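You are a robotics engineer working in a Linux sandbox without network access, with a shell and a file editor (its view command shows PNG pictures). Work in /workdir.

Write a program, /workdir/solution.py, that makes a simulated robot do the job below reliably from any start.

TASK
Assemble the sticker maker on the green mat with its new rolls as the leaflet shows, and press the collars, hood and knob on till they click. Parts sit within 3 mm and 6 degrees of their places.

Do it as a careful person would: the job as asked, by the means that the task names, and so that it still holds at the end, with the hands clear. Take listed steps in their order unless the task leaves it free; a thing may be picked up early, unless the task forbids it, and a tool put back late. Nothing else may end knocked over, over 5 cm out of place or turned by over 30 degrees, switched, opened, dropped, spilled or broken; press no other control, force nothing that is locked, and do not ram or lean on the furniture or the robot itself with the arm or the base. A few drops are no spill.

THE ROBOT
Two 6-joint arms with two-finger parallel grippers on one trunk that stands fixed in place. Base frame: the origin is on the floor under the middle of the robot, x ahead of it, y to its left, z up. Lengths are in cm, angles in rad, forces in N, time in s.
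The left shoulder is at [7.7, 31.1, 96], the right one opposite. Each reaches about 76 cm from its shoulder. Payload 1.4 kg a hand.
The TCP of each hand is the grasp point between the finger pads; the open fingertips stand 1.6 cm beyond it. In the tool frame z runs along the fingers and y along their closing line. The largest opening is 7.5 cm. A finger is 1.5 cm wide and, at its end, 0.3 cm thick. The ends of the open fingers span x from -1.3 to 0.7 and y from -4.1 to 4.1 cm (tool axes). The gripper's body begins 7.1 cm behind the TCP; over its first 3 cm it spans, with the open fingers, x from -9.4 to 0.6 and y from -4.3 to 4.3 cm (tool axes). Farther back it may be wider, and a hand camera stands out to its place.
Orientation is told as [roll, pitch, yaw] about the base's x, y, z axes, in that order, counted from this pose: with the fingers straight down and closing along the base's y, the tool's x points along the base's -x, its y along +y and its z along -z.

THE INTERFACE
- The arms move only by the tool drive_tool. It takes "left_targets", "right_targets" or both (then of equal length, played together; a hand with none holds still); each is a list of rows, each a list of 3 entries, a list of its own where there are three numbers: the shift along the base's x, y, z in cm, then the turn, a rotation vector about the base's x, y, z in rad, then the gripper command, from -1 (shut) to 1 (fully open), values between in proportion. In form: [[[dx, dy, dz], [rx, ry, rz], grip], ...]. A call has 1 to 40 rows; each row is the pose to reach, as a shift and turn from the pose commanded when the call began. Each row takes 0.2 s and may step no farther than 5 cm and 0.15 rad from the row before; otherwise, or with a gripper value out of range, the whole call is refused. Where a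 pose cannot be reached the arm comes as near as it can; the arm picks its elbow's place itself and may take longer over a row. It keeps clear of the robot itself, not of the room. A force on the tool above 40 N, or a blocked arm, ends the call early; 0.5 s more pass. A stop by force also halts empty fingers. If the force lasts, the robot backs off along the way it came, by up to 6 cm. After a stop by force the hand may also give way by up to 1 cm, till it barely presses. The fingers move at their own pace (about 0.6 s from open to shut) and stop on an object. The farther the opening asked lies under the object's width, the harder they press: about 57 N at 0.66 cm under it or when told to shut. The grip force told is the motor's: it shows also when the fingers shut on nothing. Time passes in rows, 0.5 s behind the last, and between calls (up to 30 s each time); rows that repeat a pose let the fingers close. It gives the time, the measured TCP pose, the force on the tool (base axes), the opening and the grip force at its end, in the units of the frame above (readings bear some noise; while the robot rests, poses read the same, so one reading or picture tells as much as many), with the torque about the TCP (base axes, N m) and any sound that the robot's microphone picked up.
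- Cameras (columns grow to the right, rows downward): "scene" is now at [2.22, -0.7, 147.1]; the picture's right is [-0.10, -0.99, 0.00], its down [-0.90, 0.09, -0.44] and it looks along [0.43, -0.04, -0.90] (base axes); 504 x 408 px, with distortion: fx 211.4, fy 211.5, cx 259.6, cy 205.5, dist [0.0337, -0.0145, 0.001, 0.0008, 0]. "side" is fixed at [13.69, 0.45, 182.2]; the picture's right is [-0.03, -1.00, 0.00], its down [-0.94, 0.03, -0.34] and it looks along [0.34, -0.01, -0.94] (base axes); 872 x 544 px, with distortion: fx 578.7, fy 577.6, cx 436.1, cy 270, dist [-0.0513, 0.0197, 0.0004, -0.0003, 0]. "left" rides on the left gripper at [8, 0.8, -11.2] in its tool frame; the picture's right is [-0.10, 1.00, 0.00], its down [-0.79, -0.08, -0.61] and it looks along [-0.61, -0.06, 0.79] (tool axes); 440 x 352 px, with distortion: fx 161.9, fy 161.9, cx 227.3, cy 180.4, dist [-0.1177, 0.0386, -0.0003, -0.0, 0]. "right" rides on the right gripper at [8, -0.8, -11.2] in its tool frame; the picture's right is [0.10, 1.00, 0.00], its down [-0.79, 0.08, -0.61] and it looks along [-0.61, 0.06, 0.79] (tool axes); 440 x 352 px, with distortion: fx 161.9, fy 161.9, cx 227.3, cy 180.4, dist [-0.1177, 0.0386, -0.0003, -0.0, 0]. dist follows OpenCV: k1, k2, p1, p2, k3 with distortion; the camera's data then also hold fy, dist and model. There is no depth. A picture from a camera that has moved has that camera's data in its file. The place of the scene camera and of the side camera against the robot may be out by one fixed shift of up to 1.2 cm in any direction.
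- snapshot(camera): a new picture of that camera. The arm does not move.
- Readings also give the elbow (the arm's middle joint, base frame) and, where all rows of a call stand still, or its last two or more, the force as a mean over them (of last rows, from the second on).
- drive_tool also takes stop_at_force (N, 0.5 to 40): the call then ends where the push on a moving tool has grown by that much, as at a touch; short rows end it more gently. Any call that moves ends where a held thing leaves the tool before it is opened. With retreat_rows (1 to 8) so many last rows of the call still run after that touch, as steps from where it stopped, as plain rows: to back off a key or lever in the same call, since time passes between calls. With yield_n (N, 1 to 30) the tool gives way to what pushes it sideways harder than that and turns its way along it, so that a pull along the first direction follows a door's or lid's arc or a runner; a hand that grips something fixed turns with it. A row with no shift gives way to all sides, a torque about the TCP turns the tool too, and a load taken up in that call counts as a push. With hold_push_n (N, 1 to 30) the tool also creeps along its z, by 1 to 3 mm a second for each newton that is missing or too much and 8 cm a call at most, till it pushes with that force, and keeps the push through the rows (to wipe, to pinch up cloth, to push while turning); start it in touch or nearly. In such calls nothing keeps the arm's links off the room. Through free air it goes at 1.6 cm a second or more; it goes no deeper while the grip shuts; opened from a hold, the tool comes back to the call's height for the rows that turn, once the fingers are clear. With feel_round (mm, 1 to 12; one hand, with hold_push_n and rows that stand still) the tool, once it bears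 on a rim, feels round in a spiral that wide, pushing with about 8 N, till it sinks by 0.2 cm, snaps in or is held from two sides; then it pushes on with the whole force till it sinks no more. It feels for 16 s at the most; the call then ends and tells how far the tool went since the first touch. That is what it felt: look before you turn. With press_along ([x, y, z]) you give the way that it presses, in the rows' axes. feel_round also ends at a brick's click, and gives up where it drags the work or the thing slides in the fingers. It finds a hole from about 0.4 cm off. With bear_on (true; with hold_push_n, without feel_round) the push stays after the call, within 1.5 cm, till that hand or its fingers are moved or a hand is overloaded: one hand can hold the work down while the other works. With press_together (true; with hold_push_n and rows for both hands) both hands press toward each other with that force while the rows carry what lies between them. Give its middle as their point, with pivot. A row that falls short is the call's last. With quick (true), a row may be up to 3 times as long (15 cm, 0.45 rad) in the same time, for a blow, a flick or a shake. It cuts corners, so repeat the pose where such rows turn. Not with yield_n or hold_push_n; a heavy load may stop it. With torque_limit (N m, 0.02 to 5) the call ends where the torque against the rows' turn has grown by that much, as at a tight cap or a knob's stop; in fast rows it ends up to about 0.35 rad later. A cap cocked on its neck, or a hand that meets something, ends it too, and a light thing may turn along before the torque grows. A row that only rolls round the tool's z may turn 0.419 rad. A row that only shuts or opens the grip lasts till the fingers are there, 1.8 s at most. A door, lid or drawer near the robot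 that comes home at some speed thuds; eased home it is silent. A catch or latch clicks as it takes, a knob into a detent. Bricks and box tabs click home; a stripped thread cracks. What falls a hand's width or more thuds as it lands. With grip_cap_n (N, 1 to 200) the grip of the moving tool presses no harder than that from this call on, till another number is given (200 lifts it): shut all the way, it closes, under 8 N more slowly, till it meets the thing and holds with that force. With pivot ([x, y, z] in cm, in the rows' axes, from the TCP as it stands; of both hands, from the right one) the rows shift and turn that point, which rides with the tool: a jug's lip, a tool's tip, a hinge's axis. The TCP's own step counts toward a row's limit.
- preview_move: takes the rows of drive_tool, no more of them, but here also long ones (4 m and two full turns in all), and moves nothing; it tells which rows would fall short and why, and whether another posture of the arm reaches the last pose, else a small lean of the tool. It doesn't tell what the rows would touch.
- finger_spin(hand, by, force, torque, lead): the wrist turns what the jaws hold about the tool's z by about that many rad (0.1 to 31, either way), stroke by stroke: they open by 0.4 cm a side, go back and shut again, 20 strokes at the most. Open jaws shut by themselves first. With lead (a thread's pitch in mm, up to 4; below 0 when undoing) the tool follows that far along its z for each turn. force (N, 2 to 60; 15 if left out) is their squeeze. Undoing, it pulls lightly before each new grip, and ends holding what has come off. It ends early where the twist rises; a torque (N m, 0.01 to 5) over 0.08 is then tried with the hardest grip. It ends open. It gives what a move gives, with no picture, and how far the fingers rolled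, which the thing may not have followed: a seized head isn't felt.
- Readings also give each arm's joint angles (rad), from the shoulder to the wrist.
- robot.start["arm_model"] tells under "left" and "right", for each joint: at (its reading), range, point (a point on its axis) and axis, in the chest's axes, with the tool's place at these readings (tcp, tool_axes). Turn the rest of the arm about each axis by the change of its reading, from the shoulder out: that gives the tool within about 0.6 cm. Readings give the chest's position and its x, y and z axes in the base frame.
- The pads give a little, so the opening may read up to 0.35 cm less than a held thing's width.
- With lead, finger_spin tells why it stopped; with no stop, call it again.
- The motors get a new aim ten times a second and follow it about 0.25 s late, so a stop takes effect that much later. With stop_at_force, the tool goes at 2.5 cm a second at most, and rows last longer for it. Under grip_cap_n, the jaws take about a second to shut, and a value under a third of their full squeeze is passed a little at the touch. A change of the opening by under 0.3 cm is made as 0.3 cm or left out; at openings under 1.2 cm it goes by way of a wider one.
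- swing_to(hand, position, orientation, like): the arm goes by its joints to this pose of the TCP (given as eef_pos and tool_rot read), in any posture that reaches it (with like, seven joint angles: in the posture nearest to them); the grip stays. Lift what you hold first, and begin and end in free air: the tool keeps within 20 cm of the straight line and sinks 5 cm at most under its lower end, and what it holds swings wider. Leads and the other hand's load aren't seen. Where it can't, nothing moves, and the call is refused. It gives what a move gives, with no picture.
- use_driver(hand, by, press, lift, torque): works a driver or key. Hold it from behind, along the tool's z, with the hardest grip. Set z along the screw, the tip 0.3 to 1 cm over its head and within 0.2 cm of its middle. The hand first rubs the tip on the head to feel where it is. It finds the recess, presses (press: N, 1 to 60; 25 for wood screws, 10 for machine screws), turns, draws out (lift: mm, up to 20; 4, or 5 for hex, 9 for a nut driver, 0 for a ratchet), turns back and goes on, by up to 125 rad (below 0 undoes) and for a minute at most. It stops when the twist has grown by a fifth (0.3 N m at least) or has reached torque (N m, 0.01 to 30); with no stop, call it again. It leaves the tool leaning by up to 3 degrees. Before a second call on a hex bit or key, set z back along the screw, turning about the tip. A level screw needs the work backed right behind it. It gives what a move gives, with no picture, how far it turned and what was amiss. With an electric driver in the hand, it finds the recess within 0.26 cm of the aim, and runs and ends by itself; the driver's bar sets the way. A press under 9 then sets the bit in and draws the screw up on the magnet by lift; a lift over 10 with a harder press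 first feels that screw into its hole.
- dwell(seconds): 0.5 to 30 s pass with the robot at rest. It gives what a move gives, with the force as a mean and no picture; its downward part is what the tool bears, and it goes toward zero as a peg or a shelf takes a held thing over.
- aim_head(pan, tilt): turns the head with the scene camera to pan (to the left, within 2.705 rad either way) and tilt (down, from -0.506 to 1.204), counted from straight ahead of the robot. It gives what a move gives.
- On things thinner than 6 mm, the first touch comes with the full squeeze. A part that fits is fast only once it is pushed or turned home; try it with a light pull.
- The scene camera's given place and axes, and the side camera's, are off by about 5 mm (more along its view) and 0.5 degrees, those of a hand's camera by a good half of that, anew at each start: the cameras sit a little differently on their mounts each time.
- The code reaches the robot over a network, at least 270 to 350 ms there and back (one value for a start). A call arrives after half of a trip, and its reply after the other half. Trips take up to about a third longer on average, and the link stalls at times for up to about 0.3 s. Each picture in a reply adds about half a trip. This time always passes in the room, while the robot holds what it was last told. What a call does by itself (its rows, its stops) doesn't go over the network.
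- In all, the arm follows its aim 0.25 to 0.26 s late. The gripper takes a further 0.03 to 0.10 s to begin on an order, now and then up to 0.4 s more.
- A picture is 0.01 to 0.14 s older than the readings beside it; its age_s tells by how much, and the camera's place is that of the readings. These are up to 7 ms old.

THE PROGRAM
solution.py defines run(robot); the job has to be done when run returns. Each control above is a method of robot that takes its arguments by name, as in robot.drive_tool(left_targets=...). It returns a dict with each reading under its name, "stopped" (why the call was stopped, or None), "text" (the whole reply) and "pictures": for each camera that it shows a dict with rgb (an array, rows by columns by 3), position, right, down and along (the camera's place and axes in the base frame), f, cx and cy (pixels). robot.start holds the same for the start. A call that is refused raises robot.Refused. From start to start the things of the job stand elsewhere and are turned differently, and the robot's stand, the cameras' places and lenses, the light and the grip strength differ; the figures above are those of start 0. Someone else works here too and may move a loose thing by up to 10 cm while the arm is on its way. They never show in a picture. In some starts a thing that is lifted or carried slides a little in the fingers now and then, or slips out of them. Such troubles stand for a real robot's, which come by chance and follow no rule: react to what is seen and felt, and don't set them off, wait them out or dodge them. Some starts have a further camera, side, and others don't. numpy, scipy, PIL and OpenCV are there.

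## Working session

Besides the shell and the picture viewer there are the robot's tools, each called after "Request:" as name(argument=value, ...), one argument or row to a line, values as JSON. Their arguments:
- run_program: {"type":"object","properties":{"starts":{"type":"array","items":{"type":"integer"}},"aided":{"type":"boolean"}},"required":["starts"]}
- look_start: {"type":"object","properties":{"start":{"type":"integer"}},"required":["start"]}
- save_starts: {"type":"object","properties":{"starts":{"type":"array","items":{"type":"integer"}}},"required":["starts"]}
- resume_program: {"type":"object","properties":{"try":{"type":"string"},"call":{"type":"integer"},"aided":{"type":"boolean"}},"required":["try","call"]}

Start 0 reads:
time_s: 0.0
left_eef_pos: [26.56, 46.34, 99.04]
left_tool_rot: [0.021, 0.004, 0.005]
left_wrist_force: [-0.2, 0.9, 0.4]
left_ft_torque: [0.02, 0.0, -0.01]
left_grip_width: 7.51
left_finger_force: 0.1
left_joint angles: [-0.569, 0.091, 0.0, 1.689, 1.351, 1.59, -0.564]
left_elbow: [9.7, 32.41, 122.3]
right_eef_pos: [25.85, -46.61, 101.31]
right_tool_rot: [-0.021, -0.002, 0.0]
right_wrist_force: [0.6, -0.6, 0.0]
right_ft_torque: [-0.02, 0.01, 0.01]
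right_grip_width: 7.51
right_finger_force: 0.1
right_joint angles: [-0.592, 0.077, 0.0, 1.614, 1.436, 1.588, -0.59]
right_elbow: [9.39, -32.19, 122.31]
chest position: [0.02, 0.01, 95.99]
chest axes: [[1.0, 0.0004, 0.0], [-0.0004, 1.0, 0.0], [0.0, 0.0, 1.0]]
head pan, tilt: [-0.101, 1.119]
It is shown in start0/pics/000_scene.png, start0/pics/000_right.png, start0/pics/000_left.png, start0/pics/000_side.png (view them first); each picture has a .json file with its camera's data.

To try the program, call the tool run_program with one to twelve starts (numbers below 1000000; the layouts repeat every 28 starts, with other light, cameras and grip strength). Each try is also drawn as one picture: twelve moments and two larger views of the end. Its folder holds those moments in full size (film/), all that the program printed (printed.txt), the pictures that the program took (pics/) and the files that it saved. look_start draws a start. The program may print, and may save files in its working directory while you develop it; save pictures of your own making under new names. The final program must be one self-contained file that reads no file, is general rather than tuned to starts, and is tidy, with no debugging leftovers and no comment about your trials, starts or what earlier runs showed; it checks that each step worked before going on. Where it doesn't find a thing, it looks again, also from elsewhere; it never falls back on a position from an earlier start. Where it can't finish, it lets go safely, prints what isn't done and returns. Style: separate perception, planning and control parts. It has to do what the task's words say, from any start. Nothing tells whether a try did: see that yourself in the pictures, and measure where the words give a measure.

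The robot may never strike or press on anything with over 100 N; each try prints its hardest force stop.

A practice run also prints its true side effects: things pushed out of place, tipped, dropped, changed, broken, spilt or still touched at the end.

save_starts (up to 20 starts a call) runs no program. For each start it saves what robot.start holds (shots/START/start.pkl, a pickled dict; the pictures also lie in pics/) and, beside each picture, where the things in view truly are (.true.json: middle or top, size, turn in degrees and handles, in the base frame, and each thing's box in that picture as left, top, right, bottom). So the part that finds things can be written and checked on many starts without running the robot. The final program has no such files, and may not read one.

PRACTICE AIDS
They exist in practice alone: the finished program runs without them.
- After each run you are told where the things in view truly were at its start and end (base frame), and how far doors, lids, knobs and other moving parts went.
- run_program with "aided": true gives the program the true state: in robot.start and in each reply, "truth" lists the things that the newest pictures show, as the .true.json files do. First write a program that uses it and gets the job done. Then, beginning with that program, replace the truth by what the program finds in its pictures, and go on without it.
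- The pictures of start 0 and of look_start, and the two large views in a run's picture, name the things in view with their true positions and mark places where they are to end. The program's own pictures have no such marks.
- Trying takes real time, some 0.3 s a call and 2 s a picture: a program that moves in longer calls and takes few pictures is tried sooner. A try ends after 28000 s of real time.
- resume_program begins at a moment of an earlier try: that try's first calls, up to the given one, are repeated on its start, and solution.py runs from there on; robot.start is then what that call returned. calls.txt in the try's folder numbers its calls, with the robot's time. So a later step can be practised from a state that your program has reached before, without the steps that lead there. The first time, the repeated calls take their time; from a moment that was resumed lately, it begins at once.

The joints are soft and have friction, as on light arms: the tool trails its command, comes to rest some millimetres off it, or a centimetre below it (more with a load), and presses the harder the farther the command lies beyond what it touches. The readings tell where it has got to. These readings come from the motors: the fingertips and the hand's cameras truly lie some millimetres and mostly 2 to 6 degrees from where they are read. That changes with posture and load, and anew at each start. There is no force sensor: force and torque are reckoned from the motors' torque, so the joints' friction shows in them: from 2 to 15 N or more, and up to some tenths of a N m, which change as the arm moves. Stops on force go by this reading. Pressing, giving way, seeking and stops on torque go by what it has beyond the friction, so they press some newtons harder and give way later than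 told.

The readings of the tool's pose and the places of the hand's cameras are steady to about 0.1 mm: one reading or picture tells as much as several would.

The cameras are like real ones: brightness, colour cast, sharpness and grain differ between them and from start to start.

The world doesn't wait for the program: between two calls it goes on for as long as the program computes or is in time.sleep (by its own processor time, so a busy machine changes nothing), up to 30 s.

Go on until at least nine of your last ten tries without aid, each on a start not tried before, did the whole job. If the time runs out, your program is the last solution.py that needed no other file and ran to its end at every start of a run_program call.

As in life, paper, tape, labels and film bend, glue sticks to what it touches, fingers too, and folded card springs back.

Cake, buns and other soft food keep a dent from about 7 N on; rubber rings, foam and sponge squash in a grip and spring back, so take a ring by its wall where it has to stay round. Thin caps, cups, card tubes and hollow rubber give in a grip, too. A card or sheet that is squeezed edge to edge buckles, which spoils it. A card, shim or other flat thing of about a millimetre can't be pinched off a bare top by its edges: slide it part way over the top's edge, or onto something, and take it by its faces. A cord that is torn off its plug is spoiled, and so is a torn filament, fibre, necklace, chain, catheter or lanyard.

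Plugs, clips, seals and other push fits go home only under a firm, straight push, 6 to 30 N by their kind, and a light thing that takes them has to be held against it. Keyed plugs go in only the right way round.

```bash
cd /workdir; ls -laR . | head -50; cat start0/pics/*.json; nproc; free -g
```

```text
.:
total 16
drwxr-xr-x  4 agent agent 4096 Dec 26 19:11 .
drwxr-xr-x 22 root  root  4096 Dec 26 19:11 ..
drwxr-xr-x  2 agent agent 4096 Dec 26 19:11 pics
drwxr-xr-x  3 agent agent 4096 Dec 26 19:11 start0

./pics:
total 8
drwxr-xr-x 2 agent agent 4096 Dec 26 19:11 .
drwxr-xr-x 4 agent agent 4096 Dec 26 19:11 ..

./start0:
total 12
drwxr-xr-x 3 agent agent 4096 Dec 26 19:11 .
drwxr-xr-x 4 agent agent 4096 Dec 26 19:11 ..
drwxr-xr-x 2 agent agent 4096 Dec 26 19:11 pics

./start0/pics:
total 1460
drwxr-xr-x 2 agent agent   4096 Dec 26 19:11 .
drwxr-xr-x 3 agent agent   4096 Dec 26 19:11 ..
-rw-r--r-- 1 agent agent    273 Jan  1  1970 000_left.json
-rw-r--r-- 1 agent agent 233817 Jan  1  1970 000_left.png
-rw-r--r-- 1 agent agent    272 Jan  1  1970 000_right.json
-rw-r--r-- 1 agent agent 232205 Jan  1  1970 000_right.png
-rw-r--r-- 1 agent agent    271 Jan  1  1970 000_scene.json
-rw-r--r-- 1 agent agent 327972 Jan  1  1970 000_scene.png
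-rw-r--r-- 1 agent agent    271 Jan  1  1970 000_side.json
-rw-r--r-- 1 agent agent 665451 Jan  1  1970 000_side.png
{"position": [18.64, 46.76, 110.34], "right": [0.0925, 0.9955, 0.0207], "down": [0.7898, -0.086, 0.6073], "along": [0.6064, -0.0399, -0.7942], "f": 161.9, "cx": 227.3, "cy": 180.4, "fy": 161.9, "dist": [-0.1177, 0.0386, -0.0003, -0.0, 0], "model": "radial", "age_s": 0.037}{"position": [17.97, -47.25, 112.41], "right": [-0.0971, 0.9951, -0.0216], "down": [0.7865, 0.09, 0.611], "along": [0.6099, 0.0423, -0.7913], "f": 161.9, "cx": 227.3, "cy": 180.4, "fy": 161.9, "dist": [-0.1177, 0.0386, -0.0003, -0.0, 0], "model": "radial", "age_s": 0.014}{"position": [2.22, -0.7, 147.1], "right": [-0.1015, -0.9948, 0.0], "down": [-0.8951, 0.0913, -0.4364], "along": [0.4342, -0.0443, -0.8997], "f": 211.4, "cx": 259.6, "cy": 205.5, "fy": 211.5, "dist": [0.0337, -0.0145, 0.001, 0.0008, 0], "model": "radial", "age_s": 0.015}{"position": [13.69, 0.45, 182.2], "right": [-0.0335, -0.9994, 0.0], "down": [-0.9395, 0.0314, -0.3412], "along": [0.341, -0.0114, -0.94], "f": 578.7, "cx": 436.1, "cy": 270.0, "fy": 577.6, "dist": [-0.0513, 0.0197, 0.0004, -0.0003, 0], "model": "radial", "age_s": 0.029}2
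               total        used        free      shared  buff/cache   available
Mem:               3           0           3           0           0           3
Swap:              0           0           0
```

View /workdir/start0/pics/000_scene.png

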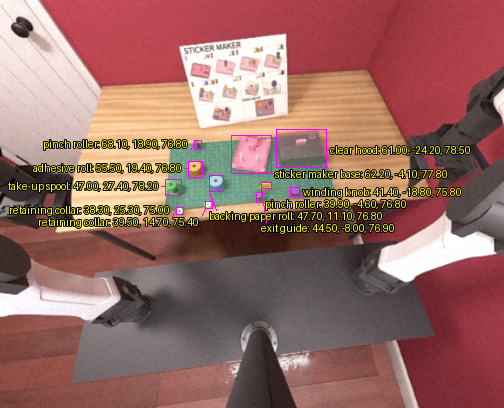

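View /workdir/start0/pics/000_side.png

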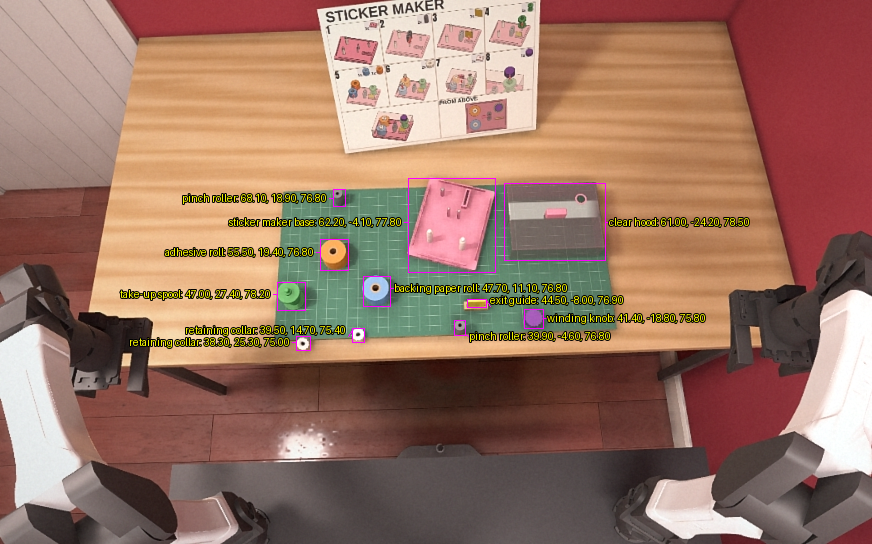

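View /workdir/start0/pics/000_left.png

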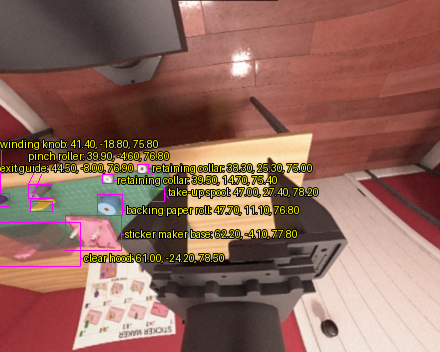

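View /workdir/start0/pics/000_right.png

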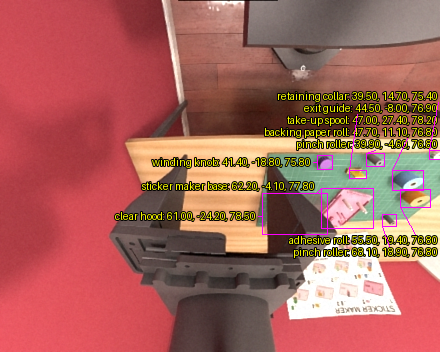

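Request:
save_starts(
  starts=[0,1,2,3,4,5,6,7,8,9,10,11,12,13,14,15,16,17,18,19],
)

```text
shots/0: start.pkl, pics/000_scene.true.json, pics/000_right.true.json, pics/000_left.true.json, pics/000_side.true.json
shots/1: start.pkl, pics/000_scene.true.json, pics/000_right.true.json, pics/000_left.true.json, pics/000_side.true.json
shots/2: start.pkl, pics/000_scene.true.json, pics/000_right.true.json, pics/000_left.true.json, pics/000_side.true.json
shots/3: start.pkl, pics/000_scene.true.json, pics/000_right.true.json, pics/000_left.true.json, pics/000_side.true.json
shots/4: start.pkl, pics/000_scene.true.json, pics/000_right.true.json, pics/000_left.true.json, pics/000_side.true.json
shots/5: start.pkl, pics/000_scene.true.json, pics/000_right.true.json, pics/000_left.true.json, pics/000_side.true.json
shots/6: start.pkl, pics/000_scene.true.json, pics/000_right.true.json, pics/000_left.true.json, pics/000_side.true.json
shots/7: start.pkl, pics/000_scene.true.json, pics/000_right.true.json, pics/000_left.true.json, pics/000_side.true.json
shots/8: start.pkl, pics/000_scene.true.json, pics/000_right.true.json, pics/000_left.true.json, pics/000_side.true.json
shots/9: start.pkl, pics/000_scene.true.json, pics/000_right.true.json, pics/000_left.true.json, pics/000_side.true.json
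shots/10: start.pkl, pics/000_scene.true.json, pics/000_right.true.json, pics/000_left.true.json, pics/000_side.true.json
shots/11: start.pkl, pics/000_scene.true.json, pics/000_right.true.json, pics/000_left.true.json, pics/000_side.true.json
shots/12: start.pkl, pics/000_scene.true.json, pics/000_right.true.json, pics/000_left.true.json, pics/000_side.true.json
shots/13: start.pkl, pics/000_scene.true.json, pics/000_right.true.json, pics/000_left.true.json, pics/000_side.true.json
shots/14: start.pkl, pics/000_scene.true.json, pics/000_right.true.json, pics/000_left.true.json, pics/000_side.true.json
shots/15: start.pkl, pics/000_scene.true.json, pics/000_right.true.json, pics/000_left.true.json, pics/000_side.true.json
shots/16: start.pkl, pics/000_scene.true.json, pics/000_right.true.json, pics/000_left.true.json, pics/000_side.true.json
shots/17: start.pkl, pics/000_scene.true.json, pics/000_right.true.json, pics/000_left.true.json, pics/000_side.true.json
shots/18: start.pkl, pics/000_scene.true.json, pics/000_right.true.json, pics/000_left.true.json, pics/000_side.true.json
shots/19: start.pkl, pics/000_scene.true.json, pics/000_right.true.json, pics/000_left.true.json, pics/000_side.true.json
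```

Request:
save_starts(
  starts=[20,21,22,23,24,25,26,27],
)

```text
shots/20: start.pkl, pics/000_scene.true.json, pics/000_right.true.json, pics/000_left.true.json, pics/000_side.true.json
shots/21: start.pkl, pics/000_scene.true.json, pics/000_right.true.json, pics/000_left.true.json, pics/000_side.true.json
shots/22: start.pkl, pics/000_scene.true.json, pics/000_right.true.json, pics/000_left.true.json, pics/000_side.true.json
shots/23: start.pkl, pics/000_scene.true.json, pics/000_right.true.json, pics/000_left.true.json, pics/000_side.true.json
shots/24: start.pkl, pics/000_scene.true.json, pics/000_right.true.json, pics/000_left.true.json, pics/000_side.true.json
shots/25: start.pkl, pics/000_scene.true.json, pics/000_right.true.json, pics/000_left.true.json, pics/000_side.true.json
shots/26: start.pkl, pics/000_scene.true.json, pics/000_right.true.json, pics/000_left.true.json, pics/000_side.true.json
shots/27: start.pkl, pics/000_scene.true.json, pics/000_right.true.json, pics/000_left.true.json, pics/000_side.true.json
```

```bash
cd /workdir; ls shots/0 shots/0/pics; cat shots/0/pics/000_side.true.json; python3 -c "
import pickle,pprint
d=pickle.load(open('shots/0/start.pkl','rb'))
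for k,v in d.items():
    if k=='pictures':
        for c,p in v.items(): print(c,{a:(b.shape if a=='rgb' else b) for a,b in p.items()})
    else: print(k,':',v)
"; python3 -V; pip list 2>/dev/null
```

```text
shots/0:
pics
start.pkl

shots/0/pics:
000_left.json
000_left.png
000_left.true.json
000_right.json
000_right.png
000_right.true.json
000_scene.json
000_scene.png
000_scene.true.json
000_side.json
000_side.png
000_side.true.json
{"time_s": 0.0, "things": [{"name": "sticker maker base", "centre": [62.2, -4.1, 77.8], "size": [17.9, 13.9, 5.8], "yaw": -16.0, "tilt": 0, "foot_top_z": [74.9, 80.6], "box": [408, 178, 495, 272]}, {"name": "adhesive roll", "centre": [55.5, 19.4, 76.8], "size": [5.0, 5.0, 3.8], "yaw": -180.0, "tilt": 0, "foot_top_z": [74.9, 78.7], "box": [320, 239, 348, 270]}, {"name": "pinch roller", "centre": [39.9, -4.6, 76.8], "size": [2.0, 1.9, 3.8], "yaw": -124.0, "tilt": 0, "foot_top_z": [74.9, 78.7], "box": [454, 320, 465, 335]}, {"name": "backing paper roll", "centre": [47.7, 11.1, 76.8], "size": [5.0, 5.0, 3.8], "yaw": -178.0, "tilt": 0, "foot_top_z": [74.9, 78.7], "box": [363, 276, 390, 306]}, {"name": "pinch roller", "centre": [68.1, 18.9, 76.8], "size": [2.0, 1.9, 3.8], "yaw": 40.0, "tilt": 0, "foot_top_z": [74.9, 78.7], "box": [333, 189, 345, 206]}, {"name": "take-up spool", "centre": [47.0, 27.4, 78.2], "size": [4.2, 4.2, 6.6], "yaw": -85.0, "tilt": 0, "foot_top_z": [74.9, 81.5], "box": [277, 282, 305, 310]}, {"name": "exit guide", "centre": [44.5, -8.0, 76.9], "size": [3.4, 0.4, 4.0], "yaw": -90.0, "tilt": 0, "foot_top_z": [74.9, 78.9], "box": [467, 299, 486, 307]}, {"name": "retaining collar", "centre": [38.3, 25.3, 75.0], "size": [2.4, 2.4, 1.0], "yaw": -49.0, "tilt": 32, "foot_top_z": [73.7, 76.3], "box": [296, 336, 310, 350]}, {"name":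 "retaining collar", "centre": [39.5, 14.7, 75.4], "size": [2.4, 2.4, 1.0], "yaw": 162.0, "tilt": 0, "foot_top_z": [74.9, 75.8], "box": [352, 328, 364, 342]}, {"name": "clear hood", "centre": [61.0, -24.2, 78.5], "size": [18.0, 14.0, 7.3], "yaw": -90.0, "tilt": 0, "foot_top_z": [74.9, 82.2], "box": [504, 183, 605, 260]}, {"name": "winding knob", "centre": [41.4, -18.8, 75.8], "size": [3.4, 3.4, 1.8], "yaw": -122.0, "tilt": 0, "foot_top_z": [74.9, 76.7], "box": [524, 309, 543, 328]}]}stopped : None
text : time_s: 0.0
left_eef_pos: [26.56, 46.34, 99.04]
left_tool_rot: [0.021, 0.004, 0.005]
left_wrist_force: [-0.2, 0.9, 0.4]
left_ft_torque: [0.02, 0.0, -0.01]
left_grip_width: 7.51
left_finger_force: 0.1
left_joint angles: [-0.569, 0.091, 0.0, 1.689, 1.351, 1.59, -0.564]
left_elbow: [9.7, 32.41, 122.3]
right_eef_pos: [25.85, -46.61, 101.31]
right_tool_rot: [-0.021, -0.002, 0.0]
right_wrist_force: [0.6, -0.6, 0.0]
right_ft_torque: [-0.02, 0.01, 0.01]
right_grip_width: 7.51
right_finger_force: 0.1
right_joint angles: [-0.592, 0.077, 0.0, 1.614, 1.436, 1.588, -0.59]
right_elbow: [9.39, -32.19, 122.31]
chest position: [0.02, 0.01, 95.99]
chest axes: [[1.0, 0.0004, 0.0], [-0.0004, 1.0, 0.0], [0.0, 0.0, 1.0]]
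head pan, tilt: [-0.101, 1.119]
time_s : 0.0
left_eef_pos : [26.56, 46.34, 99.04]
left_tool_rot : [0.021, 0.004, 0.005]
left_wrist_force : [-0.2, 0.9, 0.4]
left_ft_torque : [0.02, 0.0, -0.01]
left_grip_width : 7.51
left_finger_force : 0.1
left_joint angles : [-0.569, 0.091, 0.0, 1.689, 1.351, 1.59, -0.564]
left_elbow : [9.7, 32.41, 122.3]
right_eef_pos : [25.85, -46.61, 101.31]
right_tool_rot : [-0.021, -0.002, 0.0]
right_wrist_force : [0.6, -0.6, 0.0]
right_ft_torque : [-0.02, 0.01, 0.01]
right_grip_width : 7.51
right_finger_force : 0.1
right_joint angles : [-0.592, 0.077, 0.0, 1.614, 1.436, 1.588, -0.59]
right_elbow : [9.39, -32.19, 122.31]
chest position : [0.02, 0.01, 95.99]
chest axes : [[1.0, 0.0004, 0.0], [-0.0004, 1.0, 0.0], [0.0, 0.0, 1.0]]
head pan, tilt : [-0.101, 1.119]
scene {'position': array([  2.22,  -0.7 , 147.1 ]), 'right': array([-0.1015, -0.9948,  0.    ]), 'down': array([-0.8951,  0.0913, -0.4364]), 'along': array([ 0.4342, -0.0443, -0.8997]), 'f': 211.4, 'cx': 259.6, 'cy': 205.5, 'fy': 211.5, 'dist': array([ 0.0337, -0.0145,  0.001 ,  0.0008,  0.    ]), 'model': 'radial', 'age_s': 0.015, 'rgb': (408, 504, 3)}
right {'position': array([ 17.97, -47.25, 112.41]), 'right': array([-0.0971,  0.9951, -0.0216]), 'down': array([0.7865, 0.09  , 0.611 ]), 'along': array([ 0.6099,  0.0423, -0.7913]), 'f': 161.9, 'cx': 227.3, 'cy': 180.4, 'fy': 161.9, 'dist': array([-0.1177,  0.0386, -0.0003, -0.    ,  0.    ]), 'model': 'radial', 'age_s': 0.014, 'rgb': (352, 440, 3)}
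left {'position': array([ 18.64,  46.76, 110.34]), 'right': array([0.0925, 0.9955, 0.0207]), 'down': array([ 0.7898, -0.086 ,  0.6073]), 'along': array([ 0.6064, -0.0399, -0.7942]), 'f': 161.9, 'cx': 227.3, 'cy': 180.4, 'fy': 161.9, 'dist': array([-0.1177,  0.0386, -0.0003, -0.    ,  0.    ]), 'model': 'radial', 'age_s': 0.037, 'rgb': (352, 440, 3)}
side {'position': array([ 13.69,   0.45, 182.2 ]), 'right': array([-0.0335, -0.9994,  0.    ]), 'down': array([-0.9395,  0.0314, -0.3412]), 'along': array([ 0.341 , -0.0114, -0.94  ]), 'f': 578.7, 'cx': 436.1, 'cy': 270.0, 'fy': 577.6, 'dist': array([-0.0513,  0.0197,  0.0004, -0.0003,  0.    ]), 'model': 'radial', 'age_s': 0.029, 'rgb': (544, 872, 3)}
arm_model : {'left': {'at': [-0.5688, 0.09111, 0.0, 1.68983, 1.35141, 1.59069, -0.56444], 'range': [[-2.58309, 3.01942], [-1.53589, 2.05949], [0.0, 0.0], [0.03491, 3.05433], [-1.53589, 1.53589], [0.03491, 3.10669], [-2.05949, 2.05949]], 'point': [[6.0, 30.0, -4.09], [7.69, 31.08, 0.0], [7.69, 31.08, 0.0], [9.71, 32.37, 26.29], [30.95, 45.95, 27.05], [34.34, 48.12, 19.69], [31.0, 46.07, 16.12]], 'axis': [[0.0, 0.0, -1.0], [-0.5386, 0.8426, 0.0], [0.0, 0.0, 0.0], [-0.5386, 0.8426, 0.0], [-0.5386, 0.8426, 0.0], [0.8425, 0.5386, 0.0093], [0.0028, -0.0217, 0.9998]], 'slides': [False, False, False, False, False, False, False], 'tcp': [26.56, 46.33, 3.03], 'tool_axes': [[-1.0, -0.0045, 0.0027], [-0.0044, 0.9998, 0.0218], [-0.0028, 0.0217, -0.9998]]}, 'right': {'at': [-0.59132, 0.07679, 0.0, 1.61426, 1.43728, 1.58738, -0.59027], 'range': [[-2.58309, 3.01942], [-1.53589, 2.05949], [0.0, 0.0], [0.03491, 3.05433], [-1.53589, 1.53589], [0.03491, 3.10669], [-2.05949, 2.05949]], 'point': [[6.0, -30.0, -4.09], [7.66, -31.11, 0.0], [7.66, -31.11, 0.0], [9.34, -32.24, 26.32], [30.13, -46.2, 29.34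], [33.49, -48.46, 22.0], [30.22, -46.33, 18.41]], 'axis': [[0.0, 0.0, 1.0], [0.5575, 0.8302, 0.0], [0.0, 0.0, 0.0], [0.5575, 0.8302, 0.0], [0.5575, 0.8302, 0.0], [-0.8301, 0.5574, -0.0134], [0.0019, -0.0212, -0.9998]], 'slides': [False, False, False, False, False, False, False], 'tcp': [25.84, -46.61, 5.31], 'tool_axes': [[-1.0, 0.0011, -0.0019], [0.0011, 0.9998, -0.0212], [0.0019, -0.0212, -0.9998]]}}
Python 3.13.15
```

```bash
cd /workdir; mkdir -p tmp; cat > tmp/crop.py <<'E'
import sys,cv2
p=sys.argv[1]; l,t,r,b=map(int,sys.argv[2:6]); s=float(sys.argv[6]); o=sys.argv[7] if len(sys.argv)>7 else 'tmp/c.png'
im=cv2.imread(p)[t:b,l:r]
cv2.imwrite(o,cv2.resize(im,None,fx=s,fy=s,interpolation=cv2.INTER_CUBIC))
E
python3 tmp/crop.py shots/0/pics/000_side.png 305 0 555 165 5 tmp/a.png;python3 tmp/crop.py shots/0/pics/000_side.png 260 165 630 360 4 tmp/b.png; python3 -c "
import numpy, scipy, cv2, PIL; print(numpy.__version__, scipy.__version__, cv2.__version__, PIL.__version__)
import importlib.metadata as m; print([d.name for d in m.distributions()])"
```

```text
2.3.5 1.16.1 4.12.0 12.3.0
['opencv-python-headless', 'PyOpenGL', 'scipy', 'pillow', 'fsspec', 'numpy', 'absl-py', 'glfw', 'mujoco', 'etils', 'typing_extensions', 'importlib_resources', 'zipp']
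```

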